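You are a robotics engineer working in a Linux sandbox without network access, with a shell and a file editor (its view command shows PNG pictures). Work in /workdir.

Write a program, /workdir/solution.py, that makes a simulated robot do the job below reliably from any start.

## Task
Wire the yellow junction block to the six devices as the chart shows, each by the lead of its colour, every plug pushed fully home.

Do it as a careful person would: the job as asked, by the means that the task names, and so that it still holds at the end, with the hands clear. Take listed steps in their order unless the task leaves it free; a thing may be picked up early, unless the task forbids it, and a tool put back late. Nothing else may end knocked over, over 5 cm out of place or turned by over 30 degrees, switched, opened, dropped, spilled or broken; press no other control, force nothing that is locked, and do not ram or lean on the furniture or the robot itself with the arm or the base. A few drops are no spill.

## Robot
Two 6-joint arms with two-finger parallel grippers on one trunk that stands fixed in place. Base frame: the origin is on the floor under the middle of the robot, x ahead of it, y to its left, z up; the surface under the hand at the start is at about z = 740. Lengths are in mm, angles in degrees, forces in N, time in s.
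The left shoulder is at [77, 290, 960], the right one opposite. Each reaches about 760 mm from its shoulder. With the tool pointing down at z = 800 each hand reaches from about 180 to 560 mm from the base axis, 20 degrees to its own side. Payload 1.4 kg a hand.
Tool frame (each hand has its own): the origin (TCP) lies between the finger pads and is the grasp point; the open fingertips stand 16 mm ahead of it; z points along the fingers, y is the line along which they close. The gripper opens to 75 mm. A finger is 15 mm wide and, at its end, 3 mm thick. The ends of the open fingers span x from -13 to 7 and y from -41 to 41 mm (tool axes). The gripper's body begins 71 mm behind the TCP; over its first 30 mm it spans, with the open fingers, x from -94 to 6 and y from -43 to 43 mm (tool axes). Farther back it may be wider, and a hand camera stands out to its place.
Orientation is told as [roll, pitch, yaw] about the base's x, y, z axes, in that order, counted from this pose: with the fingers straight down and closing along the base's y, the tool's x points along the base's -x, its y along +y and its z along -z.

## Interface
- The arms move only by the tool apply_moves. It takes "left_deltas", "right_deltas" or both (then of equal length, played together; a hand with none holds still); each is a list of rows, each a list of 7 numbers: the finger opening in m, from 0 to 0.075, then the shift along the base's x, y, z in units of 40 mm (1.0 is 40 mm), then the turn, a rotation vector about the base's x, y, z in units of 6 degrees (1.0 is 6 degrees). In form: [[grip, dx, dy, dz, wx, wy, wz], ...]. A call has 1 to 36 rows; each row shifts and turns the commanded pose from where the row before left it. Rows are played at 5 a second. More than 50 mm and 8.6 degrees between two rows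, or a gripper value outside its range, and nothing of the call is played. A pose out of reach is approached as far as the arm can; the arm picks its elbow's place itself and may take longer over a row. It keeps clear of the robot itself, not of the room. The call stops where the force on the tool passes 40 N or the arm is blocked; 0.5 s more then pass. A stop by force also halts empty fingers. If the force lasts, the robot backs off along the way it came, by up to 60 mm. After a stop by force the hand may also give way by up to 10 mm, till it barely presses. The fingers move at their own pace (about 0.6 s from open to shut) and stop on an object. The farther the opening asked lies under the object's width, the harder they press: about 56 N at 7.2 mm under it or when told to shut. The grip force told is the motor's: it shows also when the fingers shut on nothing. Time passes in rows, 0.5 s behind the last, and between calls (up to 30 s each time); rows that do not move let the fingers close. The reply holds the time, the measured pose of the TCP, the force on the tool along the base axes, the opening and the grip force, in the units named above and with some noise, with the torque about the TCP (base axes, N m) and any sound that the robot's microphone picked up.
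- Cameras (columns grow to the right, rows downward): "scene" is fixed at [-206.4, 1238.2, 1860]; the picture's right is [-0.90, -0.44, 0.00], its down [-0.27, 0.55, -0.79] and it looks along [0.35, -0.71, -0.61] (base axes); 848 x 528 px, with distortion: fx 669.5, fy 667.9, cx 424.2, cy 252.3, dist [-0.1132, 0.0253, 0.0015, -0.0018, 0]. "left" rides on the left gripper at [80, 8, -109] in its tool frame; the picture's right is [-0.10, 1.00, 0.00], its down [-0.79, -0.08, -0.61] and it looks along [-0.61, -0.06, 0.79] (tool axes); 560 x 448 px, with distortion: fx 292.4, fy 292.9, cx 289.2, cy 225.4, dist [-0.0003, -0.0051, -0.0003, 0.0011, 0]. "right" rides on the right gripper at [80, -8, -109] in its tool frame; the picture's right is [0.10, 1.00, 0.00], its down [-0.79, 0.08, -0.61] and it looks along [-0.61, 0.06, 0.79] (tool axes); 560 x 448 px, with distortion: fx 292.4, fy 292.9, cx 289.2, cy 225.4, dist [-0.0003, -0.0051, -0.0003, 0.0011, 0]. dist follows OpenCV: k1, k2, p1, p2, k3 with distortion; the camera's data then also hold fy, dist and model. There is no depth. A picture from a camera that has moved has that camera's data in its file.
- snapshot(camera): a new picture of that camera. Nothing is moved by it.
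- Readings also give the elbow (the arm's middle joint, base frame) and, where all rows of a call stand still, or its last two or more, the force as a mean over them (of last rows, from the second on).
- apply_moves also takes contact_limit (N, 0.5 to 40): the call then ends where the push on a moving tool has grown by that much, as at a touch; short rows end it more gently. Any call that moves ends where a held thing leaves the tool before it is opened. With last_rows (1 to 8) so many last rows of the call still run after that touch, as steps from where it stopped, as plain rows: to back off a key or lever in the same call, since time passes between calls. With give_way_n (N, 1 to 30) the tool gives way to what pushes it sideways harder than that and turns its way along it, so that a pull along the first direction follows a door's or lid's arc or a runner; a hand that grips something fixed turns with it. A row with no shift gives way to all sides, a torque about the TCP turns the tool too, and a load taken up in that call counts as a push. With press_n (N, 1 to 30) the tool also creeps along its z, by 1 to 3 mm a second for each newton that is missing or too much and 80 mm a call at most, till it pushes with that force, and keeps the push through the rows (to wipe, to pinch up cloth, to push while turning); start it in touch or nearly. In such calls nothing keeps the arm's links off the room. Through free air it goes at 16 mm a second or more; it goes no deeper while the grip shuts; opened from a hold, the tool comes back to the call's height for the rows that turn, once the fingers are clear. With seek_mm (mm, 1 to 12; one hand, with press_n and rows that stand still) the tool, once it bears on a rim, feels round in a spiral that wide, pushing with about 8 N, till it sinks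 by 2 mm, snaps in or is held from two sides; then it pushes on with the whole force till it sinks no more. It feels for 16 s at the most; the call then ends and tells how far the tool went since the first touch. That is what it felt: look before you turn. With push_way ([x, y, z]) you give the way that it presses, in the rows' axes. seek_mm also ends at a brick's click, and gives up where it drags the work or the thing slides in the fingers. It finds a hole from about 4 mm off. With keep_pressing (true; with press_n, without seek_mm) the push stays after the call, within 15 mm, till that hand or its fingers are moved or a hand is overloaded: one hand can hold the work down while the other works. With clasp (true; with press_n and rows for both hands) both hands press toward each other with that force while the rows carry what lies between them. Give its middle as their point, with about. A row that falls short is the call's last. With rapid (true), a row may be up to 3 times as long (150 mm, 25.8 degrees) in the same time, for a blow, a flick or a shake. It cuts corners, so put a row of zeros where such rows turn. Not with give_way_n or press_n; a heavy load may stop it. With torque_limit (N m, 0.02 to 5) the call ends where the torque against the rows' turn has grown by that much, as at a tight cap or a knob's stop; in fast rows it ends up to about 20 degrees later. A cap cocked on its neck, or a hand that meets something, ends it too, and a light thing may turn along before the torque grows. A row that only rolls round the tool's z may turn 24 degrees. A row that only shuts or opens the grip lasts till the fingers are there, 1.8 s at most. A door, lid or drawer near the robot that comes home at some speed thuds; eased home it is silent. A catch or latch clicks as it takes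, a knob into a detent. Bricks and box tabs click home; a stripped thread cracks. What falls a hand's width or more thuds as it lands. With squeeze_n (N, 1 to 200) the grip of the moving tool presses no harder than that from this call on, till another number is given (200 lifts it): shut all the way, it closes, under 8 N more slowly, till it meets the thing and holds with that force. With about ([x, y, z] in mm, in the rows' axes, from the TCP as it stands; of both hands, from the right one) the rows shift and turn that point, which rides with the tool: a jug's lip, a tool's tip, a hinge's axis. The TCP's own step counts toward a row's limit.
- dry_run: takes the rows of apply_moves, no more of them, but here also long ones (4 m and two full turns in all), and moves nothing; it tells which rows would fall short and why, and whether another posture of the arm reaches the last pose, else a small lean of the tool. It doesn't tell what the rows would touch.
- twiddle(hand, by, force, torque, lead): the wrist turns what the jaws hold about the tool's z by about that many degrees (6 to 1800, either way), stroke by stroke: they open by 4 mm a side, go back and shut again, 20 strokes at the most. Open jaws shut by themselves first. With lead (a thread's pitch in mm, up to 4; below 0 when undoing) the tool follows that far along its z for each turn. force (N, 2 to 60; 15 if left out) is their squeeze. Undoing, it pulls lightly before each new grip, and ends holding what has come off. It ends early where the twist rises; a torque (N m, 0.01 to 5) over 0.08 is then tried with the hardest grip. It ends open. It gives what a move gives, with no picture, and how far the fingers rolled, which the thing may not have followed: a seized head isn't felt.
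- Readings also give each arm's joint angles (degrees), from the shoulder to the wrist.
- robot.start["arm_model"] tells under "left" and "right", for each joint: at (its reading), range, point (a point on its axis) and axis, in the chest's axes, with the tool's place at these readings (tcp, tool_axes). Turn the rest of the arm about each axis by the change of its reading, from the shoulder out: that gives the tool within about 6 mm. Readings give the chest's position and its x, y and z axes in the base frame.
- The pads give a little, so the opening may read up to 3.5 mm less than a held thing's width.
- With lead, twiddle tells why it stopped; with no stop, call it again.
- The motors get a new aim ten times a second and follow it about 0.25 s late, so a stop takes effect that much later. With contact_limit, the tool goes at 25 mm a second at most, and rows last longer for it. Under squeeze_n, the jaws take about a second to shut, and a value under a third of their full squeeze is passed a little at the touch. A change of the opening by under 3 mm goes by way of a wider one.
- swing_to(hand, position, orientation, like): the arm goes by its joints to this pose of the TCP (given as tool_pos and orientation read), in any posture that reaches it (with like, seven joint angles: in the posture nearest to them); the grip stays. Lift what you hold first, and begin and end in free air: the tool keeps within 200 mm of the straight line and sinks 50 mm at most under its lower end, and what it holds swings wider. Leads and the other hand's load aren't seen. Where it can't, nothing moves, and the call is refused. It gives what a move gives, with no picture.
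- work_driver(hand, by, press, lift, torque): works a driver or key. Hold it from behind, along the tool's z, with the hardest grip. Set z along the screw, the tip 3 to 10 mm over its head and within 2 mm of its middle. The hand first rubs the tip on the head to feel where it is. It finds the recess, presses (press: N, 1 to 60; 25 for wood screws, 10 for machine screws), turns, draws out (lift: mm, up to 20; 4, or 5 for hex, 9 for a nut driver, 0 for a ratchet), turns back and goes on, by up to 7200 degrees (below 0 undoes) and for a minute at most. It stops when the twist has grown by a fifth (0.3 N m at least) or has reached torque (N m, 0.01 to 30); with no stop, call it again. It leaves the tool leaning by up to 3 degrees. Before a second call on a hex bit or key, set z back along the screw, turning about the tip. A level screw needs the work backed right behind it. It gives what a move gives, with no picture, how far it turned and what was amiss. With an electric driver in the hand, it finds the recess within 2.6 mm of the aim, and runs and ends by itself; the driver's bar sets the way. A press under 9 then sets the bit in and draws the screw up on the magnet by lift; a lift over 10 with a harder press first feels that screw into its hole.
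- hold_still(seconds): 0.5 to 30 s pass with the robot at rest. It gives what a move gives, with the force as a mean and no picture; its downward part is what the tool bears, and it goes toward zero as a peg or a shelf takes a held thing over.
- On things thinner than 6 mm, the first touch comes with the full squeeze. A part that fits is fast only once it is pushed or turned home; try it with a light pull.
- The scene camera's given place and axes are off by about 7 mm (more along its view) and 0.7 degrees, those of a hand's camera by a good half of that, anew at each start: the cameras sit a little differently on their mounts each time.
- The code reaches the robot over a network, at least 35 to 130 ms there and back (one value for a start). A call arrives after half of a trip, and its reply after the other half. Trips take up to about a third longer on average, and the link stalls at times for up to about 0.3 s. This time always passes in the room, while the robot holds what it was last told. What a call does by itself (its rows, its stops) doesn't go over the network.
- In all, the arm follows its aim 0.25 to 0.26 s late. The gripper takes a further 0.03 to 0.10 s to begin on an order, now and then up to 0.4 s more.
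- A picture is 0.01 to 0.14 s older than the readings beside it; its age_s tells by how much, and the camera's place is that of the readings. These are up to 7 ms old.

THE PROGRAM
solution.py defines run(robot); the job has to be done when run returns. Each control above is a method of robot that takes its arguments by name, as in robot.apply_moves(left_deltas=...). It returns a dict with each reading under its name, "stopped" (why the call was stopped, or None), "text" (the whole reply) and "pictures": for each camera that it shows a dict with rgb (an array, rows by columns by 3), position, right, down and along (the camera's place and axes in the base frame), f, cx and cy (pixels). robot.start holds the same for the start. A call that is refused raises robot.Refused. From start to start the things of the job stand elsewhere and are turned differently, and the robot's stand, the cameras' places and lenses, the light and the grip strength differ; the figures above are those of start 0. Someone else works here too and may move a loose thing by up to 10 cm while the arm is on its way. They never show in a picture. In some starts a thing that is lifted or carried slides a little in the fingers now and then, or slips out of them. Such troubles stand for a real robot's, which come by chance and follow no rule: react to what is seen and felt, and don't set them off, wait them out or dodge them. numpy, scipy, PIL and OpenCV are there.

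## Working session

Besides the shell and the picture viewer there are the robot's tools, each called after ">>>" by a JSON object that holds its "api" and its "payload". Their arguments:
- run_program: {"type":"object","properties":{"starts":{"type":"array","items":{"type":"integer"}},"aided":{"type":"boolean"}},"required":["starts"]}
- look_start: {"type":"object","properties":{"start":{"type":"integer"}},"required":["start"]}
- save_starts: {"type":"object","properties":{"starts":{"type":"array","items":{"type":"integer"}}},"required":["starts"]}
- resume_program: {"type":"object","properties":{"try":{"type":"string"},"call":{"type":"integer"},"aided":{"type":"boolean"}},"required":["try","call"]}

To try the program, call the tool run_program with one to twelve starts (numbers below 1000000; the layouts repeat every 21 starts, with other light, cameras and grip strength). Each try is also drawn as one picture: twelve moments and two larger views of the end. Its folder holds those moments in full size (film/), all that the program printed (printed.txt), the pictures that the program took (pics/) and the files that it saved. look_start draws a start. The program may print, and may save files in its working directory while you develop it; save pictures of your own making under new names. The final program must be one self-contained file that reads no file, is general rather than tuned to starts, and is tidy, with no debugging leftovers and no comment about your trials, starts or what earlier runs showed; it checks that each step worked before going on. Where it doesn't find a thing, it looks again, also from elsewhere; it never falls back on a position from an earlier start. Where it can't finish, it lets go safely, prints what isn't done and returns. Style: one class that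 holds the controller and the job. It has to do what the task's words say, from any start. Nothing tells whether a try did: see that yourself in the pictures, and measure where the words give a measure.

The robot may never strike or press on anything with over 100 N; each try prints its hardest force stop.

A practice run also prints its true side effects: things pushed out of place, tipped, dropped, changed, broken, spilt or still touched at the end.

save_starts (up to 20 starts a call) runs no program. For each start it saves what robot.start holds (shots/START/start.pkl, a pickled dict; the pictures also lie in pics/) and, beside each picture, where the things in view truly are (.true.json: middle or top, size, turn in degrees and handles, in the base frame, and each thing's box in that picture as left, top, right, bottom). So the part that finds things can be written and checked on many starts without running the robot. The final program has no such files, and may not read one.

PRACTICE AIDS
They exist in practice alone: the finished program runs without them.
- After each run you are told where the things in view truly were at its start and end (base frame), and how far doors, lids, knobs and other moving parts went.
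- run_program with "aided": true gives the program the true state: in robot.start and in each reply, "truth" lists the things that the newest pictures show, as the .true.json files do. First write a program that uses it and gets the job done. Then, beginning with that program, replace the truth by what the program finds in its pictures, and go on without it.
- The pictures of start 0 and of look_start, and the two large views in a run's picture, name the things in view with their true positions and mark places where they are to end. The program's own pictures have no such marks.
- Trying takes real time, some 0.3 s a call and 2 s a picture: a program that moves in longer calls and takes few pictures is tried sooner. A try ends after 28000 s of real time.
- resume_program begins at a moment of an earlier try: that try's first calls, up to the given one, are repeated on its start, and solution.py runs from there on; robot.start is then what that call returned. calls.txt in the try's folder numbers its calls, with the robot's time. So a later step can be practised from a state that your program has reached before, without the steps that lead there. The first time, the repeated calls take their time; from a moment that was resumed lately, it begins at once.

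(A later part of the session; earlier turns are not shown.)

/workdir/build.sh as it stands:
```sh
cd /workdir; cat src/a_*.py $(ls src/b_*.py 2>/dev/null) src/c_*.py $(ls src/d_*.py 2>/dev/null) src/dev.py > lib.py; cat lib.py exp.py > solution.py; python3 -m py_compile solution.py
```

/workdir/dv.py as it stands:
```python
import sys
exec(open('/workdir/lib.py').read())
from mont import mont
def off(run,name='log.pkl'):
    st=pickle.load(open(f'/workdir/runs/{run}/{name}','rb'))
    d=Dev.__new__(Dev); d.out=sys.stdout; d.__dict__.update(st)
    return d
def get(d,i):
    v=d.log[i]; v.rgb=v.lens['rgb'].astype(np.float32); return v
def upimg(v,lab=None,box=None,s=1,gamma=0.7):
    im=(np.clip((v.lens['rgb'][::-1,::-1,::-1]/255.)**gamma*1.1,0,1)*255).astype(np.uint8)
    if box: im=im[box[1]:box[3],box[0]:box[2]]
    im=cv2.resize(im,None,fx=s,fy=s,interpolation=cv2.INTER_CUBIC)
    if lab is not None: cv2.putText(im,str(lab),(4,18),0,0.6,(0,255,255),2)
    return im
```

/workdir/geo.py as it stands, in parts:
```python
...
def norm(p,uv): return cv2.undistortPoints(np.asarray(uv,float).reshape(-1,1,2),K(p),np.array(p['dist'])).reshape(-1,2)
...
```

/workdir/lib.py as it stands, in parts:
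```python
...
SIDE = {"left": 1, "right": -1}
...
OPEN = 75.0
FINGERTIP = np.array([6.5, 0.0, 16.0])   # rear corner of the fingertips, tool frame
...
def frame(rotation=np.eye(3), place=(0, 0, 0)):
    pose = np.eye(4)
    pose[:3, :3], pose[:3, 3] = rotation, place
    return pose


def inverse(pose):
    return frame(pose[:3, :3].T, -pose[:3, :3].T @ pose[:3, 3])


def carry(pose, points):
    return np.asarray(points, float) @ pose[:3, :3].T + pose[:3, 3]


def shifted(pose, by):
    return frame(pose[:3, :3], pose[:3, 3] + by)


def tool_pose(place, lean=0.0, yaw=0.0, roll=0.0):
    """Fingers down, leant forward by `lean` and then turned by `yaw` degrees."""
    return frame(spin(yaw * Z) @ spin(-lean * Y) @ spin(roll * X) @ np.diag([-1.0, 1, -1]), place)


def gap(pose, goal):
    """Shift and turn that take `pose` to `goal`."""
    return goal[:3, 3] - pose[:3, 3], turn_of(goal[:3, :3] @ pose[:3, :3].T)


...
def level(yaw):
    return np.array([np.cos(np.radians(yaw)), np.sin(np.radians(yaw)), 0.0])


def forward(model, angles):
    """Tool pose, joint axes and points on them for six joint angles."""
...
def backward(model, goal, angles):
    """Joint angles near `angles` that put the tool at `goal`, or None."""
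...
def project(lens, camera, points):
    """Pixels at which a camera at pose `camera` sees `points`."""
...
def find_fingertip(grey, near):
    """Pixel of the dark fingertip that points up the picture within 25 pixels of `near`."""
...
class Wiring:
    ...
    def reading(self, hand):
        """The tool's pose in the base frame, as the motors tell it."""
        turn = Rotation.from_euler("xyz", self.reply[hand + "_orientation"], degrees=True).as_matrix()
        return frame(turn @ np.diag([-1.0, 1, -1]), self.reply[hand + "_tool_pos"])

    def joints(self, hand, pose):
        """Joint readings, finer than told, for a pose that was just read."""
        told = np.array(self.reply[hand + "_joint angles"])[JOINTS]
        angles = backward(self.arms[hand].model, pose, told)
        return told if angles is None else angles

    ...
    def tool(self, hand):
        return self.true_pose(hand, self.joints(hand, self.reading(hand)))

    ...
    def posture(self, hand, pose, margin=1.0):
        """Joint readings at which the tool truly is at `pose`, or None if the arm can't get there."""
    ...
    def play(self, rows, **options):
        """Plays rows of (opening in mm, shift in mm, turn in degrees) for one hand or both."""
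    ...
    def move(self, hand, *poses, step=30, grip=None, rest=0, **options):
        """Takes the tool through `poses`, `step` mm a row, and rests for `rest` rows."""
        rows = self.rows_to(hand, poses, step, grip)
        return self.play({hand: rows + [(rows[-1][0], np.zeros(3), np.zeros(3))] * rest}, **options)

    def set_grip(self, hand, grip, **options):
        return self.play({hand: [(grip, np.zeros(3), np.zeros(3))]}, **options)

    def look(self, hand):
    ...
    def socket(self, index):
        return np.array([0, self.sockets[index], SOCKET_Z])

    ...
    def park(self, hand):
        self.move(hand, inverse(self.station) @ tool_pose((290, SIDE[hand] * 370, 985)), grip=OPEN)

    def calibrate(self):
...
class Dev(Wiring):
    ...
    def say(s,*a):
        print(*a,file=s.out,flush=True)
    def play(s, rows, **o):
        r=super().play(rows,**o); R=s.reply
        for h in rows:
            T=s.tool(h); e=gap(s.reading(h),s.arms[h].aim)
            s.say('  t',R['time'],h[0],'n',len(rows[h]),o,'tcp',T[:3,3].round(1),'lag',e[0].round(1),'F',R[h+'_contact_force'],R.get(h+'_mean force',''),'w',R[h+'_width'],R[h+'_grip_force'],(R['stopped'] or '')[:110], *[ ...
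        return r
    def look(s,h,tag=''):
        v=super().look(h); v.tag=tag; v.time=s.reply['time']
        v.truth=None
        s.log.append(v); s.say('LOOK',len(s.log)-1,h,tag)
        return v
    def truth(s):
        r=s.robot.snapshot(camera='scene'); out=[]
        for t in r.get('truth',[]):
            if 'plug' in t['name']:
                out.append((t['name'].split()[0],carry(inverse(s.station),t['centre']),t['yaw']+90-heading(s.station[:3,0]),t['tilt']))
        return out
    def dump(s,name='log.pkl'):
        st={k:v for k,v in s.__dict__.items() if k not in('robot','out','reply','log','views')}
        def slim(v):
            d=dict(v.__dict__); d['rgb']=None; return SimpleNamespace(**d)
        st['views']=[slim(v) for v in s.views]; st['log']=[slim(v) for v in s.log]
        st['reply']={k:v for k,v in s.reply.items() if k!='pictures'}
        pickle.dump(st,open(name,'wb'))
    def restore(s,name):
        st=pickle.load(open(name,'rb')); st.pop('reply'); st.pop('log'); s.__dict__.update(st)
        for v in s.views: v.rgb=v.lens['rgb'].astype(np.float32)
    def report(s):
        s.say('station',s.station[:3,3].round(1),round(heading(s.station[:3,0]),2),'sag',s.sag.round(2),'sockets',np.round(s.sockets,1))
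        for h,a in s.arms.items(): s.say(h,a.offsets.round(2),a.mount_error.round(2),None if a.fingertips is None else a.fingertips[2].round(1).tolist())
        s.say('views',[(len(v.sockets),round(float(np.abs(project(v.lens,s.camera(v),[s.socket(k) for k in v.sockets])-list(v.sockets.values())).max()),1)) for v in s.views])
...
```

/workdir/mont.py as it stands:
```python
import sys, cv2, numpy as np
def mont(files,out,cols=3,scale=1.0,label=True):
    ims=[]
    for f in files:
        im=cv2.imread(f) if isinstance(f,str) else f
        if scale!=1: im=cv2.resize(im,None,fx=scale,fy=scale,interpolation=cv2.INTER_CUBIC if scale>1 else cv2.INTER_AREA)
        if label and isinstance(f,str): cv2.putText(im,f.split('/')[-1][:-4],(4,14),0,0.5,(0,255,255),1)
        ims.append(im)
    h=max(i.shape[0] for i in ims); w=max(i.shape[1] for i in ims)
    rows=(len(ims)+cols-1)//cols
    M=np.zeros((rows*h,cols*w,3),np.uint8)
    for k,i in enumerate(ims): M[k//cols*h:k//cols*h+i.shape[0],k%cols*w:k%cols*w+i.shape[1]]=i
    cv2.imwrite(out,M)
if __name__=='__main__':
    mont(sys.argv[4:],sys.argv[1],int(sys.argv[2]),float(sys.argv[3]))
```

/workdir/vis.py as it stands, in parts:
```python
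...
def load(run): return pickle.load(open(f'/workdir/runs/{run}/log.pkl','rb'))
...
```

View /workdir/tmp/a.png

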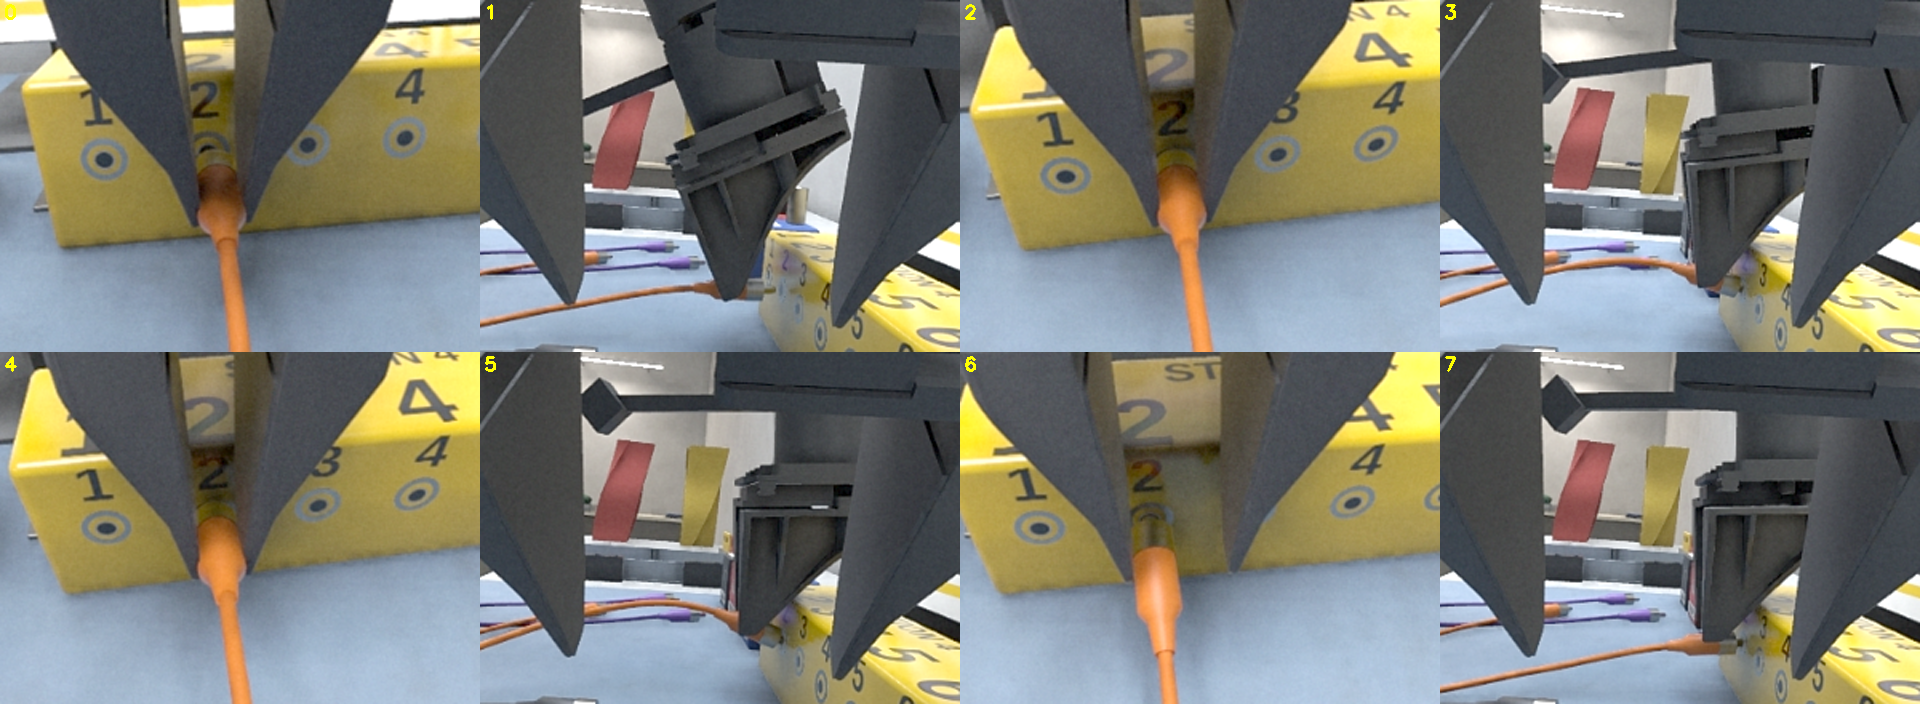

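```bash
cd /workdir && cat > exp.py <<'E'
def run(robot):
    d=Dev(robot)
    try:
        d.restore('/workdir/runs/006_start9/log.pkl')
        h='left'; arm=d.arms[h]
        for a in SIDE: d.arms[a].aim=d.reading(a)
        H=d.H.copy(); H[1,3]=-1.7; H[:3,3]+=H[:3,2]*1.2
        def tell():
            tr=d.truth(); d.say([(n,p.round(1).tolist(),round(y),t) for n,p,y,t in tr if n=='orange' and p[2]>20], 'model',(d.tool(h)@H)[:3,3].round(1))
        P=frame(place=d.socket(1)-(27+3)*X)@inverse(H)
        d.move(h,P,rest=2); tell()
        for k in range(2):
            e=P[:3,3]-d.tool(h)[:3,3]
            d.play({h:[(0,e,np.zeros(3))]+[(0,np.zeros(3),np.zeros(3))]*2}); tell()
        d.look(h,'near'); d.look('right','side')
        K=np.radians([80,80,80,10,10,10])
        d.data=[]
        for adv,F in ((4,0),(7,0),(7,2),(7,4),(7,6),(8,8),(8,10),(9,12),(10,14),(11,16),(12,18),(12,20),(12,23),(12,26),(12,0)):
            G=shifted(P,adv*X)
            q=d.posture(h,G); pose,axes,pts=forward(arm.model,q)
            p=carry(pose,H[:3,3]); f=d.station[:3,0]*F
            tau=np.einsum('ij,ij->i',axes,np.cross(p-pts,f))/1000
            goal=forward(arm.model,q+tau/K)[0]
            sh,tn=gap(arm.aim,goal); n=int(max(np.linalg.norm(sh)/10,np.linalg.norm(tn)/3))+1
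            d.play({h:[(0,sh/n,tn/n)]*n+[(0,np.zeros(3),np.zeros(3))]*3})
            qa=d.joints(h,d.reading(h)); qc=backward(arm.model,arm.aim,qa)
            _,axes,pts=forward(arm.model,qa); R=d.reply; Fm=np.array(R[h+'_mean force']); Tm=np.array(R[h+'_torque'])
            tm=-(np.einsum('ij,ij->i',axes,np.cross(d.reading(h)[:3,3]-pts,Fm))/1000+axes@Tm)
            d.say(adv,F,'dq',(qc-qa).round(1),'tau',tm.round(2),'rot',gap(d.tool(h),G)[1].round(1)); d.data.append((qc-qa,tm)); tell()
            if F in (10,20,26): d.look(h,'in'); d.look('right','side')
        d.set_grip(h,30); tell()
        d.look(h,'in'); d.look('right','side')
    finally:
        d.dump()
E
sh build.sh
```

```text
(no output)
```

>>> {"api": "resume_program", "payload": {"try": "006_start9", "call": 51, "aided": true}}

```text
start 9: the program crashed; ended at 101 s after 33 calls; force stops 1, the hardest at 40 N; side effects: orange lead b is still touched; picture: runs/008_start9/film.png
truly, at the start (base frame, mm): grey lead middle [282.0, -62.0, 744.0]; grey plug middle [406.0, -1.0, 747.0], turned -82.0 degrees; grey plug middle [419.0, -84.0, 747.0], turned -82.0 degrees; orange lead middle [262.0, 207.0, 744.0]; orange plug middle [376.0, 284.0, 747.0], turned -74.0 degrees; orange plug middle [401.0, 203.0, 747.0], turned -74.0 degrees; green lead middle [329.0, -267.0, 744.0]; green plug middle [460.0, -284.0, 747.0], turned -118.0 degrees; green plug middle [438.0, -363.0, 747.0], turned -114.0 degrees; purple lead middle [338.0, 283.0, 743.0]; purple plug middle [452.0, 362.0, 747.0], turned -73.0 degrees; purple plug middle [477.0, 282.0, 747.0], turned -73.0 degrees; black lead middle [263.0, 8.0, 743.0]; black plug middle [400.0, 39.0, 747.0], turned -96.0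 degrees; black plug middle [389.0, -47.0, 747.0], turned -90.0 degrees; yellow lead middle [294.0, -164.0, 745.0]
truly, at the end (base frame, mm): grey lead middle [282.0, -62.0, 744.0]; grey plug middle [406.0, -1.0, 747.0], turned -82.0 degrees; grey plug middle [419.0, -84.0, 747.0], turned -82.0 degrees; orange lead middle [342.0, 124.0, 758.0]; orange plug middle [381.0, 281.0, 747.0], turned -47.0 degrees; orange plug middle [513.0, 82.0, 784.0], turned -89.0 degrees; green lead middle [329.0, -267.0, 744.0]; green plug middle [460.0, -284.0, 747.0], turned -118.0 degrees; green plug middle [438.0, -363.0, 747.0], turned -114.0 degrees; purple lead middle [338.0, 283.0, 743.0]; purple plug middle [452.0, 362.0, 747.0], turned -73.0 degrees; purple plug middle [477.0, 282.0, 747.0], turned -73.0 degrees; black lead middle [263.0, 8.0, 743.0]; black plug middle [400.0, 39.0, 747.0], turned -96.0 degrees; black plug middle [389.0, -47.0, 747.0], turned -90.0 degrees; yellow lead middle [294.0, -164.0, 745.0]
Traceback (most recent call last):
  File "solution.py", line 537, in run
    _,axes,pts=forward(arm.model,qa); R=d.reply; Fm=np.array(R[h+'_mean force']); Tm=np.array(R[h+'_torque'])
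                                                             ~^^^^^^^^^^^^^^^^^
KeyError: 'left_mean force'
```

```bash
cd /workdir && cat runs/008_start9/dev.txt | cut -c1-260 | sed 's/{} //'
```

```text
  t 76.5 l n 3 tcp [-37.2  58.9  49.2] lag [ 0.2 -0.2 -0.5] F [-2.3, 0.4, 0.7] [-2.51, 1.03, 0.26] w 12.4 50.6 
[('orange', [-30.6, 54.7, 39.4], 0, 91)] model [-30.2  57.2  38.5]
  t 77.8 l n 3 tcp [-37.2  58.9  49.1] lag [ 0.3 -0.4 -0.9] F [-1.8, 1.1, 0.9] [-1.91, 0.97, -0.17] w 12.4 51.3 
[('orange', [-30.6, 54.7, 39.4], 0, 91)] model [-30.2  57.2  38.4]
  t 79.1 l n 3 tcp [-36.7  57.8  48.5] lag [-0.   0.5 -0.7] F [-2.6, 0.9, 0.0] [-2.17, 0.88, 0.39] w 12.4 51.2 
[('orange', [-29.6, 54.7, 38.4], 0, 91)] model [-29.7  56.1  37.7]
LOOK 0 left near
LOOK 1 right side
  t 80.8 l n 4 tcp [-35.   59.   49.4] lag [ 2.  -0.4 -0.7] F [-2.7, 0.6, 1.4] [-3.46, 1.14, 1.99] w 12.6 50.9 
4 0 dq [-0.1  0.1  0.1 -0.6 -0.   0.3] tau [-0.24  0.36 -0.67 -0.7  -0.01  0.05] rot [-0.3 -0.4  0.3]
[('orange', [-27.6, 54.7, 39.4], 0, 91)] model [-28.1  57.4  38.7]
  t 82.3 l n 4 tcp [-33.9  59.4  49.7] lag [ 3.9 -0.8 -0.9] F [-3.9, 1.2, 1.6] [-4.71, 1.22, 2.11] w 12.4 50.5 
7 0 dq [-0.1  0.2  0.1 -1.2  0.2  0.3] tau [-0.46  0.24 -1.02 -0.96  0.09  0.03] rot [-0.3 -0.9  0.4]
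[('orange', [-27.6, 54.7, 40.4], -1, 91)] model [-27.1  57.8  38.9]
  t 84.0 l n 5 tcp [-31.6  59.6  50.4] lag [16.  -2.5  5.6] F [-3.5, 0.8, -0.4] [-3.18, -0.24, 0.24] w 12.4 51.1 
7 2 dq [-0.2  0.  -0.4 -3.2  1.3  0.2] tau [-0.77 -0.34 -0.87 -0.62  0.27 -0.04] rot [ 0.  -0.5  0.2]
[('orange', [-25.6, 54.7, 40.4], 0, 91)] model [-24.7  57.9  39.6]
  t 85.7 l n 5 tcp [-29.6  59.6  51.4] lag [28.3 -3.9 12.4] F [-3.0, -2.1, -4.3] [-3.4, -2.28, -4.26] w 12.4 50.9 
7 4 dq [-0.4 -0.3 -0.5 -5.7  2.2  0.2] tau [-1.73 -2.54 -2.08 -0.9   0.67 -0.08] rot [ 0.2 -0.3  0.1]
[('orange', [-25.6, 54.7, 40.4], 0, 91)] model [-22.6  57.9  40.7]
  t 87.4 l n 5 tcp [-27.9  59.9  52.4] lag [40.5 -5.3 20.1] F [-4.6, -2.4, -6.9] [-4.84, -2.39, -6.15] w 12.4 51.4 
7 6 dq [-0.5 -0.6 -0.6 -8.4  3.4  0.1] tau [-2.16 -3.71 -3.1  -1.36  0.89 -0.04] rot [ 0.6 -0.3 -0.1]
[('orange', [-24.6, 54.7, 40.4], 0, 90)] model [-20.9  58.2  41.7]
  t 89.2 l n 5 tcp [-25.9  59.8  53.3] lag [53.1 -5.8 28.7] F [-5.2, -3.5, -8.3] [-8.5, -1.7, -9.01] w 12.6 51.0 
8 8 dq [ -0.6  -0.8  -0.9 -11.    4.8  -0. ] tau [-2.61 -5.71 -5.2  -2.41  1.16 -0.07] rot [ 1.1 -0.4 -0.3]
[('orange', [-23.6, 54.7, 40.4], 0, 90)] model [-19.   58.   42.6]
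  t 90.9 l n 5 tcp [-24.6  60.4  54.4] lag [65.1 -6.7 37.7] F [-8.5, -3.8, -11.9] [-7.32, -3.7, -11.82] w 12.4 51.2 
8 10 dq [ -0.6  -0.8  -1.5 -13.1   6.1   0. ] tau [-3.27 -6.85 -5.45 -2.24  1.4  -0.11] rot [ 1.5 -0.2 -0.4]
[('orange', [-23.6, 54.7, 40.4], 0, 90)] model [-17.6  58.5  43.8]
LOOK 2 left in
LOOK 3 right side
  t 92.8 l n 5 tcp [-20.1  60.5  56.4] lag [74.4 -6.8 46.5] F [-13.3, -2.6, -15.0] [-12.81, -2.1, -15.14] w 12.4 50.9  heard: snap
9 12 dq [ -0.7  -1.1  -1.5 -15.5   7.1   0.1] tau [-3.75 -9.52 -8.5  -3.91  1.65 -0.05] rot [ 1.9  0.2 -0.5]
[('orange', [-19.6, 54.7, 41.4], 0, 87)] model [-13.   58.6  45.8]
  t 94.5 l n 5 tcp [-18.3  61.   57.7] lag [86.  -6.9 56.6] F [-17.5, -2.7, -15.4] [-17.78, -1.69, -14.92] w 12.4 51.0 
10 14 dq [ -0.9  -1.3  -1.7 -18.3   8.   -0.1] tau [-4.64 -9.9  -9.75 -4.73  1.86 -0.03] rot [ 2.   0.2 -0.8]
[('orange', [-18.6, 54.7, 42.4], 0, 86)] model [-11.2  59.1  47.1]
  t 96.2 l n 5 tcp [-16.7  61.7  58.8] lag [97.4 -6.7 67.6] F [-22.5, -2.1, -18.0] [-21.98, -2.59, -18.8] w 12.4 50.8 
11 16 dq [ -1.   -1.6  -1.7 -21.4   9.3  -0. ] tau [ -5.9  -12.41 -12.09  -5.84   2.32  -0.1 ] rot [ 2.2 -0.1 -0.8]
[('orange', [-18.6, 54.7, 42.4], 0, 85)] model [-9.7 59.7 48.2]
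  t 97.5 l n 5 tcp [-24.8  60.1  55. ] lag [0. 0. 0.] F [-1.4, -0.1, -6.3] [-33.88, 1.68, -19.87] w 12.4 51.2 stopped in row 4 (left hand): the arm was blocked; the commanded pose is now the measured one stops so far: 1
12 18 dq [0. 0. 0. 0. 0. 0.] tau [ -6.64 -14.81 -16.44  -8.64   2.42   0.17] rot [ 3.3 -3.  -0.4]
[('orange', [-19.6, 54.7, 43.4], 0, 83)] model [-18.3  57.8  44.1]
  t 101.3 l n 20 tcp [-25.   60.2  57. ] lag [0. 0. 0.] F [-0.7, 0.0, -6.1]  w 12.4 51.0 stopped in row 16 (left hand): the force on the tool passed its limit at 40 N (the readings are from after the stops so far: 2, the hardest at 40 N
```

```bash
cd /workdir && python3 - <<'E'
s=open('exp.py').read()
s=s.replace("K=np.radians([80,80,80,10,10,10])","K=1/(1/np.radians([350,400,400,10,11,10])+np.array([.05,.05,.05,.35,.35,0]))")
s=s.replace("((4,0),(7,0),(7,2),(7,4),(7,6),(8,8),(8,10),(9,12),(10,14),(11,16),(12,18),(12,20),(12,23),(12,26),(12,0))","((4,0),(7,2),(7,4),(7,6),(8,8),(8,10),(9,12),(12,14),(12,7),(12,0),(12,-4),(12,-7),(12,0))")
s=s.replace("if F in (10,20,26)","if F in (6,14,-7)")
s=s.replace("H[:3,3]+=H[:3,2]*1.2","H[:3,3]+=H[:3,2]*1.7")
open('exp.py','w').write(s)
E
sh build.sh
```

```text
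(no output)
```

>>> {"api": "resume_program", "payload": {"try": "006_start9", "call": 51, "aided": true}}

```text
start 9: the program ran to its end; ended at 106 s after 44 calls; force stops 0; side effects: none; picture: runs/009_start9/film.png
truly, at the start (base frame, mm): grey lead middle [282.0, -62.0, 744.0]; grey plug middle [406.0, -1.0, 747.0], turned -82.0 degrees; grey plug middle [419.0, -84.0, 747.0], turned -82.0 degrees; orange lead middle [262.0, 207.0, 744.0]; orange plug middle [376.0, 284.0, 747.0], turned -74.0 degrees; orange plug middle [401.0, 203.0, 747.0], turned -74.0 degrees; green lead middle [329.0, -267.0, 744.0]; green plug middle [460.0, -284.0, 747.0], turned -118.0 degrees; green plug middle [438.0, -363.0, 747.0], turned -114.0 degrees; purple lead middle [338.0, 283.0, 743.0]; purple plug middle [452.0, 362.0, 747.0], turned -73.0 degrees; purple plug middle [477.0, 282.0, 747.0], turned -73.0 degrees; black lead middle [263.0, 8.0, 743.0]; black plug middle [400.0, 39.0, 747.0], turned -96.0 degrees; black plug middle [389.0, -47.0, 747.0], turned -90.0 degrees; yellow lead middle [294.0, -164.0, 745.0]
truly, at the end (base frame, mm): grey lead middle [282.0, -62.0, 744.0]; grey plug middle [406.0, -1.0, 747.0], turned -82.0 degrees; grey plug middle [419.0, -84.0, 747.0], turned -82.0 degrees; orange lead middle [341.0, 126.0, 751.0]; orange plug middle [380.0, 280.0, 747.0], turned -49.0 degrees; orange plug middle [513.0, 82.0, 779.0], turned -90.0 degrees; green lead middle [329.0, -267.0, 744.0]; green plug middle [460.0, -284.0, 747.0], turned -118.0 degrees; green plug middle [438.0, -363.0, 747.0], turned -114.0 degrees; purple lead middle [338.0, 283.0, 743.0]; purple plug middle [452.0, 362.0, 747.0], turned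 -73.0 degrees; purple plug middle [477.0, 282.0, 747.0], turned -73.0 degrees; black lead middle [263.0, 8.0, 743.0]; black plug middle [400.0, 39.0, 747.0], turned -96.0 degrees; black plug middle [389.0, -47.0, 747.0], turned -90.0 degrees; yellow lead middle [294.0, -164.0, 745.0]
```

```bash
cd /workdir && cat runs/009_start9/dev.txt | cut -c1-260 | sed 's/{} //; s/F \[[^]]*\] //; s/w 12.[0-9] 5[0-9.]*//' | grep -v LOOK | tail -n +5
```

```text
  t 79.1 l n 3 tcp [-36.5  58.1  47.9] lag [ 0.4  0.2 -0.6] [-2.49, 0.98, 0.46]  
[('orange', [-29.6, 54.7, 38.4], 0, 91)] model [-29.5  56.4  37.7]
  t 80.8 l n 4 tcp [-34.8  59.1  49.2] lag [ 1.8 -0.5 -1. ] [-3.13, 0.92, 1.14]  
4 0 dq [-0.   0.2 -0.1 -0.4  0.1  0.2] tau [-0.27  0.02 -0.79 -0.67  0.02  0.04] rot [-0.1 -0.3  0.2]
[('orange', [-27.6, 54.7, 39.4], 0, 92)] model [-27.8  57.4  39. ]
  t 82.5 l n 5 tcp [-31.5  59.3  49.4] lag [13.4 -3.3  3. ] [-4.02, -0.16, 3.14]  
7 2 dq [-0.2  0.1  0.1 -3.4  0.7  0.1] tau [-0.92  0.96 -0.27 -0.58  0.22 -0.02] rot [-0.4 -0.3  0.1]
[('orange', [-25.6, 54.7, 39.4], 0, 92)] model [-24.5  57.7  39.2]
  t 84.2 l n 5 tcp [-29.6  59.5  49.6] lag [23.2 -5.8  7.6] [-7.77, 1.48, 1.46]  
7 4 dq [-0.1 -0.1 -0.  -5.7  1.6  0.2] tau [-0.98 -0.53 -2.17 -1.64  0.29  0.01] rot [-0.2 -0.   0.1]
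[('orange', [-24.6, 54.7, 39.4], 0, 92)] model [-22.6  57.8  39.4]
  t 85.9 l n 5 tcp [-28.3  59.2  49.9] lag [33.4 -7.8 12.7] [-7.71, 0.69, 0.9]  
7 6 dq [-0.3 -0.1 -0.2 -8.   2.2  0.3] tau [-1.3  -0.83 -2.3  -1.68  0.41 -0.02] rot [-0.3  0.4  0.1]
[('orange', [-23.6, 54.7, 39.4], 0, 92)] model [-21.2  57.6  39.7]
  t 87.8 l n 5 tcp [-26.8  59.3  50.2] lag [ 44.2 -10.   18.4] [-13.0, 2.64, 0.19]  
8 8 dq [ -0.4  -0.   -0.6 -10.2   3.    0.2] tau [-1.62 -2.11 -4.44 -3.03  0.53  0.1 ] rot [-0.2  0.7 -0. ]
[('orange', [-22.6, 54.7, 39.4], 0, 92)] model [-19.7  57.7  40. ]
  t 89.5 l n 5 tcp [-22.7  59.2  50.4] lag [ 51.1 -11.9  24.6] [-10.5, 0.87, -1.34]   heard: snap
8 10 dq [ -0.4  -0.1  -0.9 -11.6   3.3   0.4] tau [-1.81 -2.5  -4.   -2.58  0.68 -0.01] rot [-0.2  1.8 -0.1]
[('orange', [-19.6, 54.7, 39.4], 0, 93)] model [-15.4  57.6  40.4]
  t 91.3 l n 5 tcp [-21.8  59.3  51. ] lag [ 61.8 -13.8  31.1] [-11.25, -0.2, 1.21]  
9 12 dq [ -0.5  -0.1  -1.  -14.4   4.2   0.4] tau [-2.47 -1.31 -3.32 -2.46  0.89 -0.05] rot [-0.2  1.8 -0.1]
[('orange', [-18.6, 54.7, 39.4], 0, 93)] model [-14.4  57.7  41. ]
  t 93.0 l n 5 tcp [-20.6  59.7  51. ] lag [ 74.1 -15.6  38.8] [-22.25, 3.17, 0.23]  
12 14 dq [ -0.7  -0.1  -1.1 -17.6   4.8   0.2] tau [-3.31 -3.57 -7.4  -5.07  1.12  0.09] rot [-0.5  1.5 -0.4]
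[('orange', [-18.6, 54.7, 39.4], 0, 92)] model [-13.3  58.2  41. ]
  t 95.5 l n 8 tcp [-23.2  59.5  50.2] lag [39.  -9.2 15.4] [-5.87, -1.57, 3.53]  
12 7 dq [-0.3  0.2 -0.9 -8.6  2.6  0.3] tau [-1.97  0.86 -0.62 -0.91  0.59 -0.05] rot [-0.2  0.8  0. ]
[('orange', [-18.6, 54.7, 39.4], 0, 92)] model [-16.1  57.9  40.1]
  t 97.8 l n 8 tcp [-25.9  58.9  49.2] lag [ 0.9 -0.3 -1. ] [0.76, -0.82, 1.18]  
12 0 dq [-0.   0.4 -0.5  0.2  0.   0.3] tau [-0.19  0.73  0.69  0.3   0.04 -0.04] rot [-0.1  0.1  0.4]
[('orange', [-18.6, 54.7, 39.4], 0, 92)] model [-18.9  57.2  39.1]
  t 99.7 l n 6 tcp [-29.6  57.2  48.6] lag [-19.6   6.8  -7. ] [2.9, -0.19, 0.56]  
12 -4 dq [ 0.   0.4  0.   4.6 -0.9  0.3] tau [ 0.51  0.8   1.16  0.74 -0.18  0.02] rot [ 0.2 -0.9  0.8]
[('orange', [-18.6, 54.7, 39.4], 0, 92)] model [-22.8  55.4  38.3]
  t 101.4 l n 5 tcp [-31.1  56.9  48. ] lag [-36.5  11.5  -9.7] [7.18, -0.38, 1.84]  
12 -7 dq [ 0.1  0.3  0.5  8.  -2.   0.3] tau [ 1.39  2.16  2.96  1.81 -0.54 -0.01] rot [ 0.2 -1.4  0.9]
[('orange', [-18.6, 54.7, 39.4], 0, 92)] model [-24.4  55.1  37.7]
  t 103.9 l n 8 tcp [-26.3  58.2  49.1] lag [ 1.3  0.4 -0.9] [-4.19, 2.2, 1.52]  
12 0 dq [ 0.   0.1  0.1 -0.4  0.5  0.2] tau [ 0.08 -0.   -1.14 -0.96 -0.    0.05] rot [ 0.2 -0.4  0.4]
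[('orange', [-19.6, 54.7, 39.4], 0, 92)] model [-19.4  56.5  38.9]
  t 105.5 l n 1 tcp [-26.3  57.9  49.6] lag [ 1.3  0.7 -1.3] [0.18, -0.14, 0.37] w 29.6 0.1 
[('orange', [-19.6, 54.7, 39.4], 0, 92)] model [-19.4  56.2  39.3]
```

```bash
cd /workdir && python3 - <<'E'
import json
j=json.load(open('shots/9/pics/000_scene.true.json'))
print([ (t['name'],t.get('centre')) for t in (j if isinstance(j,list) else j['things']) if 'plug' not in t['name'] and 'lead' not in t['name']])
from dv import *
d=off('009_start9')
print(d.arms['left'].model.limits.tolist())
for lean in (45,55,65):
  for z in (220,280,340,400):
    print(lean,z,[ (x,y) for x in (-200,-150,-100,-50) for y in (0,100,200) if d.posture('left',tool_pose((x,y,z),lean,-y/10),4) is not None])
for lean in (-10,0,10):
  for z in (160,245,300):
    print(lean,z,[ (x,y) for x in (-250,-200,-150,-100) for y in (0,130,300) if d.posture('left',tool_pose((x,y,z),lean,0),4) is None])
E
```

```text
[]
[[-148.0, 173.0], [-88.0, 118.0], [2.0, 175.0], [-88.0, 88.0], [2.0, 178.0], [-118.0, 118.0]]
45 220 [(-200, 0), (-200, 100), (-200, 200), (-150, 0), (-150, 100), (-150, 200), (-100, 0), (-100, 100), (-100, 200), (-50, 0), (-50, 100), (-50, 200)]
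45 280 [(-200, 0), (-200, 100), (-200, 200), (-150, 0), (-150, 100), (-150, 200), (-100, 0), (-100, 100), (-100, 200), (-50, 0), (-50, 100), (-50, 200)]
45 340 [(-200, 0), (-200, 100), (-200, 200), (-150, 0), (-150, 100), (-150, 200), (-100, 0), (-100, 100), (-100, 200), (-50, 0), (-50, 100), (-50, 200)]
45 400 [(-200, 0), (-200, 100), (-200, 200), (-150, 0), (-150, 100), (-150, 200), (-100, 0), (-100, 100), (-100, 200), (-50, 100), (-50, 200)]
55 220 [(-200, 0), (-200, 100), (-200, 200), (-150, 0), (-150, 100), (-150, 200), (-100, 0), (-100, 100), (-100, 200), (-50, 0), (-50, 100), (-50, 200)]
55 280 [(-200, 0), (-200, 100), (-200, 200), (-150, 0), (-150, 100), (-150, 200), (-100, 0), (-100, 100), (-100, 200), (-50, 0), (-50, 100), (-50, 200)]
55 340 [(-200, 0), (-200, 100), (-200, 200), (-150, 0), (-150, 100), (-150, 200), (-100, 0), (-100, 100), (-100, 200), (-50, 0), (-50, 100), (-50, 200)]
55 400 [(-200, 0), (-200, 100), (-200, 200), (-150, 0), (-150, 100), (-150, 200), (-100, 0), (-100, 100), (-100, 200), (-50, 0), (-50, 100), (-50, 200)]
65 220 [(-200, 0), (-200, 100), (-200, 200), (-150, 0), (-150, 100), (-150, 200), (-100, 0), (-100, 100), (-100, 200), (-50, 0), (-50, 100), (-50, 200)]
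65 280 [(-200, 0), (-200, 100), (-200, 200), (-150, 0), (-150, 100), (-150, 200), (-100, 0), (-100, 100), (-100, 200), (-50, 0), (-50, 100), (-50, 200)]
65 340 [(-200, 0), (-200, 100), (-200, 200), (-150, 0), (-150, 100), (-150, 200), (-100, 0), (-100, 100), (-100, 200), (-50, 0), (-50, 100), (-50, 200)]
65 400 [(-200, 0), (-200, 100), (-200, 200), (-150, 0), (-150, 100), (-150, 200), (-100, 0), (-100, 100), (-100, 200), (-50, 0), (-50, 100), (-50, 200)]
-10 160 [(-150, 0), (-100, 0), (-100, 130)]
-10 245 [(-250, 0), (-250, 130), (-250, 300), (-200, 0), (-200, 130), (-200, 300), (-150, 0), (-150, 130), (-150, 300), (-100, 0), (-100, 130), (-100, 300)]
-10 300 [(-250, 0), (-250, 130), (-250, 300), (-200, 0), (-200, 130), (-200, 300), (-150, 0), (-150, 130), (-150, 300), (-100, 0), (-100, 130), (-100, 300)]
0 160 [(-100, 0)]
0 245 [(-200, 0), (-150, 0), (-100, 0), (-100, 130), (-100, 300)]
0 300 [(-250, 0), (-250, 130), (-250, 300), (-200, 0), (-200, 130), (-200, 300), (-150, 0), (-150, 130), (-150, 300), (-100, 0), (-100, 130), (-100, 300)]
10 160 []
10 245 [(-100, 0)]
10 300 [(-250, 0), (-200, 0), (-150, 0), (-150, 130), (-100, 0), (-100, 130), (-100, 300)]
```

```bash
cd /workdir && cat > exp.py <<'E'
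def run(robot):
    d=Dev(robot)
    try:
        d.calibrate(); d.report(); d.dump('cal.pkl')
        tr=d.truth(); d.tr=tr
        for h,s in SIDE.items():
            for x,y,z,lean,yaw,tag in ((-200,310,245,8,0,'survey'),(-200,130,245,8,0,'survey'),(-130,110,280,60,-12,'chart'),(-150,40,250,55,0,'chart'),(-230,200,190,10,0,'survey')):
                d.move(h,tool_pose((x,s*y,z),lean,s*yaw),rest=2); d.look(h,tag)
            for n,c,yaw,_ in sorted([t for t in tr if t[1][1]*s>0],key=lambda t:t[1][1]*s):
                G=tool_pose((0,0,0),25,yaw); G[:3,3]=c*(1,1,0)-7*level(yaw)-carry(G,FINGERTIP)
                if d.posture(h,shifted(G,28*Z)) is None: continue
                d.move(h,shifted(G,60*Z),shifted(G,28*Z),grip=34,rest=2); d.look(h,'hover '+n).truth=(c,yaw)
            d.move(h,shifted(d.tool(h),100*Z))
            d.park(h)
    finally:
        d.dump()
E
sh build.sh
```

```text
(no output)
```

>>> {"api": "run_program", "payload": {"starts": [0,2,3,7,12,16], "aided": true}}

```text
start 0: the program crashed; ended at 26 s after 18 calls; force stops 0; side effects: none; picture: runs/010_start0/film.png
truly, at the start (base frame, mm): grey lead middle [290.0, -1.0, 744.0]; grey plug middle [370.0, 116.0, 747.0], turned -56.0 degrees; grey plug middle [440.0, 10.0, 747.0], turned -68.0 degrees; orange lead middle [320.0, 250.0, 743.0]; orange plug middle [457.0, 271.0, 747.0], turned -99.0 degrees; orange plug middle [444.0, 188.0, 747.0], turned -99.0 degrees; green lead middle [322.0, -350.0, 743.0]; green plug middle [429.0, -262.0, 747.0], turned -68.0 degrees; green plug middle [460.0, -340.0, 747.0], turned -68.0 degrees; purple lead middle [297.0, 360.0, 743.0]; purple plug middle [430.0, 399.0, 747.0], turned -91.0 degrees; purple plug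 middle [428.0, 315.0, 747.0], turned -91.0 degrees; black lead middle [331.0, 99.0, 743.0]; black plug middle [464.0, 136.0, 747.0], turned -90.0 degrees; black plug middle [463.0, 52.0, 747.0], turned -93.0 degrees; yellow lead middle [343.0, -107.0, 743.0]
truly, at the end (base frame, mm): grey lead middle [290.0, -1.0, 744.0]; grey plug middle [370.0, 116.0, 747.0], turned -56.0 degrees; grey plug middle [440.0, 10.0, 747.0], turned -68.0 degrees; orange lead middle [320.0, 250.0, 743.0]; orange plug middle [457.0, 271.0, 747.0], turned -99.0 degrees; orange plug middle [444.0, 188.0, 747.0], turned -99.0 degrees; green lead middle [322.0, -350.0, 743.0]; green plug middle [429.0, -262.0, 747.0], turned -68.0 degrees; green plug middle [460.0, -340.0, 747.0], turned -68.0 degrees; purple lead middle [297.0, 360.0, 743.0]; purple plug middle [430.0, 399.0, 747.0], turned -91.0 degrees; purple plug middle [428.0, 315.0, 747.0], turned -91.0 degrees; black lead middle [331.0, 99.0, 743.0]; black plug middle [464.0, 136.0, 747.0], turned -90.0 degrees; black plug middle [463.0, 52.0, 747.0], turned -93.0 degrees; yellow lead middle [343.0, -107.0, 743.0]
Traceback (most recent call last):
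  File "solution.py", line 514, in run
    d.calibrate(); d.report(); d.dump('cal.pkl')
    ~~~~~~~~~~~^^
  File "solution.py", line 468, in calibrate
    self.find_fingertips(hand)
    ~~~~~~~~~~~~~~~~~~~~^^^^^^
  File "solution.py", line 444, in find_fingertips
    raise Trouble(f"the {hand} fingertips were not found")
<run_path>.Trouble: the left fingertips were not found

start 2: the program ran to its end; ended at 112 s after 81 calls; force stops 0; side effects: none; picture: runs/010_start2/film.png
truly, at the start (base frame, mm): grey lead middle [335.0, -25.0, 743.0]; grey plug middle [472.0, -6.0, 747.0], turned -100.0 degrees; grey plug middle [458.0, -89.0, 747.0], turned -100.0 degrees; orange lead middle [257.0, 195.0, 744.0]; orange plug middle [388.0, 258.0, 747.0], turned -76.0 degrees; orange plug middle [383.0, 191.0, 747.0], turned -73.0 degrees; green lead middle [260.0, -360.0, 742.0]; green plug middle [354.0, -258.0, 747.0], turned -59.0 degrees; green plug middle [396.0, -331.0, 747.0], turned -60.0 degrees; purple lead middle [341.0, 236.0, 743.0]; purple plug middle [454.0, 312.0, 747.0], turned -74.0 degrees; purple plug middle [481.0, 233.0, 747.0], turned -74.0 degrees; black lead middle [274.0, 116.0, 745.0]; black plug middle [410.0, 118.0, 747.0], turned -107.0 degrees; black plug middle [393.0, 43.0, 747.0], turned -108.0 degrees; yellow lead middle [328.0, -259.0, 744.0]
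truly, at the end (base frame, mm): grey lead middle [335.0, -25.0, 743.0]; grey plug middle [472.0, -6.0, 747.0], turned -100.0 degrees; grey plug middle [458.0, -89.0, 747.0], turned -100.0 degrees; orange lead middle [257.0, 195.0, 744.0]; orange plug middle [388.0, 258.0, 747.0], turned -76.0 degrees; orange plug middle [383.0, 191.0, 747.0], turned -73.0 degrees; green lead middle [260.0, -360.0, 742.0]; green plug middle [354.0, -258.0, 747.0], turned -59.0 degrees; green plug middle [396.0, -331.0, 747.0], turned -60.0 degrees; purple lead middle [341.0, 236.0, 743.0]; purple plug middle [454.0, 312.0, 747.0], turned -74.0 degrees; purple plug middle [481.0, 233.0, 747.0], turned -74.0 degrees; black lead middle [274.0, 116.0, 745.0]; black plug middle [393.0, 43.0, 747.0], turned -108.0 degrees; yellow lead middle [328.0, -259.0, 744.0]; yellow plug middle [436.0, -175.0, 747.0], turned -67.0 degrees

start 3: the program ran to its end; ended at 111 s after 81 calls; force stops 0; side effects: none; picture: runs/010_start3/film.png
truly, at the start (base frame, mm): grey lead middle [267.0, 6.0, 744.0]; grey plug middle [390.0, 69.0, 747.0], turned -80.0 degrees; grey plug middle [404.0, -14.0, 747.0], turned -80.0 degrees; orange lead middle [286.0, 269.0, 743.0]; orange plug middle [422.0, 296.0, 747.0], turned -96.0 degrees; orange plug middle [413.0, 213.0, 747.0], turned -96.0 degrees; green lead middle [349.0, -338.0, 743.0]; green plug middle [467.0, -264.0, 747.0], turned -76.0 degrees; green plug middle [488.0, -346.0, 747.0], turned -76.0 degrees; purple lead middle [348.0, 372.0, 743.0]; purple plug middle [475.0, 428.0, 747.0], turned -84.0 degrees; purple plug middle [484.0, 344.0, 747.0], turned -84.0 degrees; black lead middle [349.0, 64.0,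 743.0]; black plug middle [482.0, 102.0, 747.0], turned -91.0 degrees; black plug middle [480.0, 18.0, 747.0], turned -92.0 degrees; yellow lead middle [289.0, -146.0, 743.0]
truly, at the end (base frame, mm): grey lead middle [267.0, 6.0, 744.0]; grey plug middle [390.0, 69.0, 747.0], turned -80.0 degrees; grey plug middle [404.0, -14.0, 747.0], turned -80.0 degrees; orange lead middle [286.0, 269.0, 743.0]; orange plug middle [422.0, 296.0, 747.0], turned -96.0 degrees; orange plug middle [413.0, 213.0, 747.0], turned -96.0 degrees; green lead middle [349.0, -338.0, 743.0]; green plug middle [467.0, -264.0, 747.0], turned -76.0 degrees; green plug middle [488.0, -346.0, 747.0], turned -76.0 degrees; purple lead middle [348.0, 372.0, 743.0]; purple plug middle [475.0, 428.0, 747.0], turned -84.0 degrees; purple plug middle [484.0, 344.0, 747.0], turned -84.0 degrees; black lead middle [349.0, 64.0, 743.0]; black plug middle [482.0, 102.0, 747.0], turned -91.0 degrees; black plug middle [480.0, 18.0, 747.0], turned -92.0 degrees; yellow lead middle [289.0, -146.0, 743.0]

start 7: the program ran to its end; ended at 116 s after 81 calls; force stops 0; side effects: none; picture: runs/010_start7/film.png
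truly, at the start (base frame, mm): grey lead middle [293.0, -63.0, 743.0]; grey plug middle [411.0, 10.0, 747.0], turned -76.0 degrees; grey plug middle [432.0, -72.0, 747.0], turned -76.0 degrees; orange lead middle [261.0, 201.0, 743.0]; orange plug middle [380.0, 263.0, 747.0], turned -80.0 degrees; orange plug middle [401.0, 193.0, 747.0], turned -78.0 degrees; green lead middle [308.0, -228.0, 746.0]; green plug middle [443.0, -297.0, 747.0], turned -124.0 degrees; green plug middle [354.0, -349.0, 747.0], turned -138.0 degrees; purple lead middle [256.0, 310.0, 743.0]; purple plug middle [366.0, 401.0, 747.0], turned -62.0 degrees; purple plug middle [386.0, 329.0, 747.0], turned -66.0 degrees; black lead middle [354.0, 132.0, 743.0]; black plug middle [480.0, 200.0, 747.0], turned -86.0 degrees; black plug middle [486.0, 116.0, 747.0], turned -86.0 degrees; yellow lead middle [297.0, -184.0, 743.0]
truly, at the end (base frame, mm): grey lead middle [293.0, -63.0, 743.0]; grey plug middle [411.0, 10.0, 747.0], turned -76.0 degrees; grey plug middle [432.0, -72.0, 747.0], turned -76.0 degrees; orange lead middle [261.0, 201.0, 743.0]; orange plug middle [380.0, 263.0, 747.0], turned -80.0 degrees; green lead middle [308.0, -228.0, 746.0]; green plug middle [443.0, -297.0, 747.0], turned -124.0 degrees; green plug middle [354.0, -349.0, 747.0], turned -138.0 degrees; purple lead middle [256.0, 310.0, 743.0]; purple plug middle [366.0, 401.0, 747.0], turned -62.0 degrees; purple plug middle [386.0, 329.0, 747.0], turned -66.0 degrees; black lead middle [354.0, 132.0, 743.0]; yellow lead middle [297.0, -184.0, 743.0]; yellow plug middle [415.0, -118.0, 747.0], turned -76.0 degrees; yellow plug middle [437.0, -197.0, 747.0], turned -83.0 degrees

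start 12: the program ran to its end; ended at 118 s after 81 calls; force stops 0; side effects: none; picture: runs/010_start12/film.png
truly, at the start (base frame, mm): grey lead middle [314.0, -74.0, 745.0]; grey plug middle [417.0, -16.0, 747.0], turned -91.0 degrees; grey plug middle [469.0, -100.0, 747.0], turned -89.0 degrees; orange lead middle [327.0, 265.0, 743.0]; orange plug middle [472.0, 252.0, 747.0], turned -125.0 degrees; orange plug middle [424.0, 183.0, 747.0], turned -125.0 degrees; green lead middle [283.0, -278.0, 743.0]; green plug middle [394.0, -196.0, 747.0], turned -71.0 degrees; green plug middle [422.0, -275.0, 747.0], turned -71.0 degrees; purple lead middle [277.0, 360.0, 743.0]; purple plug middle [413.0, 388.0, 747.0], turned -96.0 degrees; purple plug middle [404.0, 304.0, 747.0], turned -96.0 degrees; black lead middle [279.0, 47.0, 743.0]; black plug middle [406.0, 102.0, 747.0], turned -84.0 degrees; black plug middle [415.0, 18.0, 747.0], turned -84.0 degrees; yellow lead middle [319.0, -84.0, 743.0]
truly, at the end (base frame, mm): grey lead middle [314.0, -74.0, 745.0]; grey plug middle [417.0, -16.0, 747.0], turned -91.0 degrees; grey plug middle [469.0, -100.0, 747.0], turned -89.0 degrees; orange lead middle [327.0, 265.0, 743.0]; orange plug middle [472.0, 252.0, 747.0], turned -125.0 degrees; orange plug middle [424.0, 183.0, 747.0], turned -125.0 degrees; green lead middle [283.0, -278.0, 743.0]; green plug middle [394.0, -196.0, 747.0], turned -71.0 degrees; green plug middle [422.0, -275.0, 747.0], turned -71.0 degrees; purple lead middle [277.0, 360.0, 743.0]; purple plug middle [413.0, 388.0, 747.0], turned -96.0 degrees; purple plug middle [404.0, 304.0, 747.0], turned -96.0 degrees; black lead middle [279.0, 47.0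, 743.0]; black plug middle [415.0, 18.0, 747.0], turned -84.0 degrees; yellow lead middle [319.0, -84.0, 743.0]; yellow plug middle [456.0, -63.0, 747.0], turned -99.0 degrees

start 16: the program ran to its end; ended at 111 s after 81 calls; force stops 0; side effects: none; picture: runs/010_start16/film.png
truly, at the start (base frame, mm): grey lead middle [312.0, -60.0, 744.0]; grey plug middle [435.0, 5.0, 747.0], turned -80.0 degrees; grey plug middle [450.0, -78.0, 747.0], turned -80.0 degrees; orange lead middle [280.0, 207.0, 744.0]; orange plug middle [411.0, 252.0, 747.0], turned -88.0 degrees; orange plug middle [414.0, 169.0, 747.0], turned -89.0 degrees; green lead middle [349.0, -343.0, 743.0]; green plug middle [470.0, -274.0, 747.0], turned -78.0 degrees; green plug middle [488.0, -356.0, 747.0], turned -78.0 degrees; purple lead middle [344.0, 378.0, 743.0]; purple plug middle [482.0, 384.0, 747.0], turned -105.0 degrees; purple plug middle [460.0, 303.0, 747.0], turned -105.0 degrees; black lead middle [348.0, 160.0, 743.0]; black plug middle [484.0, 178.0, 747.0], turned -99.0 degrees; black plug middle [471.0, 95.0, 747.0], turned -99.0 degrees; yellow lead middle [299.0, -90.0, 743.0]
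truly, at the end (base frame, mm): grey lead middle [312.0, -60.0, 744.0]; grey plug middle [435.0, 5.0, 747.0], turned -80.0 degrees; grey plug middle [450.0, -78.0, 747.0], turned -80.0 degrees; orange lead middle [280.0, 207.0, 744.0]; orange plug middle [411.0, 252.0, 747.0], turned -88.0 degrees; green lead middle [349.0, -343.0, 743.0]; green plug middle [470.0, -274.0, 747.0], turned -78.0 degrees; green plug middle [488.0, -356.0, 747.0], turned -78.0 degrees; purple lead middle [344.0, 378.0, 743.0]; purple plug middle [482.0, 384.0, 747.0], turned -105.0 degrees; purple plug middle [460.0, 303.0, 747.0], turned -105.0 degrees; black lead middle [348.0, 160.0, 743.0]; black plug middle [484.0, 178.0, 747.0], turned -99.0 degrees; black plug middle [471.0, 95.0, 747.0], turned -99.0 degrees; yellow lead middle [299.0, -90.0, 743.0]; yellow plug middle [429.0, -43.0, 747.0], turned -83.0 degrees
```

```bash
cd /workdir && cat > t6.py <<'E'
from dv import *
d=off('010_start0')
print(len(d.log),[len(v.sockets) for v in d.views])
ims=[upimg(get(d,i),i,None,0.8) for i in range(len(d.log))]
g=np.percentile([v.lens['rgb'].astype(np.float32).mean(2) for v in d.views],60,axis=0)
ims.append(cv2.resize(cv2.cvtColor(g[::-1,::-1].astype(np.uint8),cv2.COLOR_GRAY2BGR),None,fx=.8,fy=.8))
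points = FINGERTIP + np.outer([-1, 1], (OPEN / 2 + 1.5) * Y)
near=project(d.views[0].lens, d.arms['left'].mount, points); print(near,[find_fingertip(g,n) for n in near],[v.opening for v in d.views])
mont(ims,'tmp/a.png',3)
E
python3 t6.py
```

```text
8 [10, 9, 7, 8, 6, 5, 8, 9]
[[209.32124122 194.15222974]
 [367.33807897 180.59838101]] [None, array([374.25, 189.75])] [75.0, 75.0, 75.0, 75.0, 75.0, 75.0, 75.0, 75.0]
```

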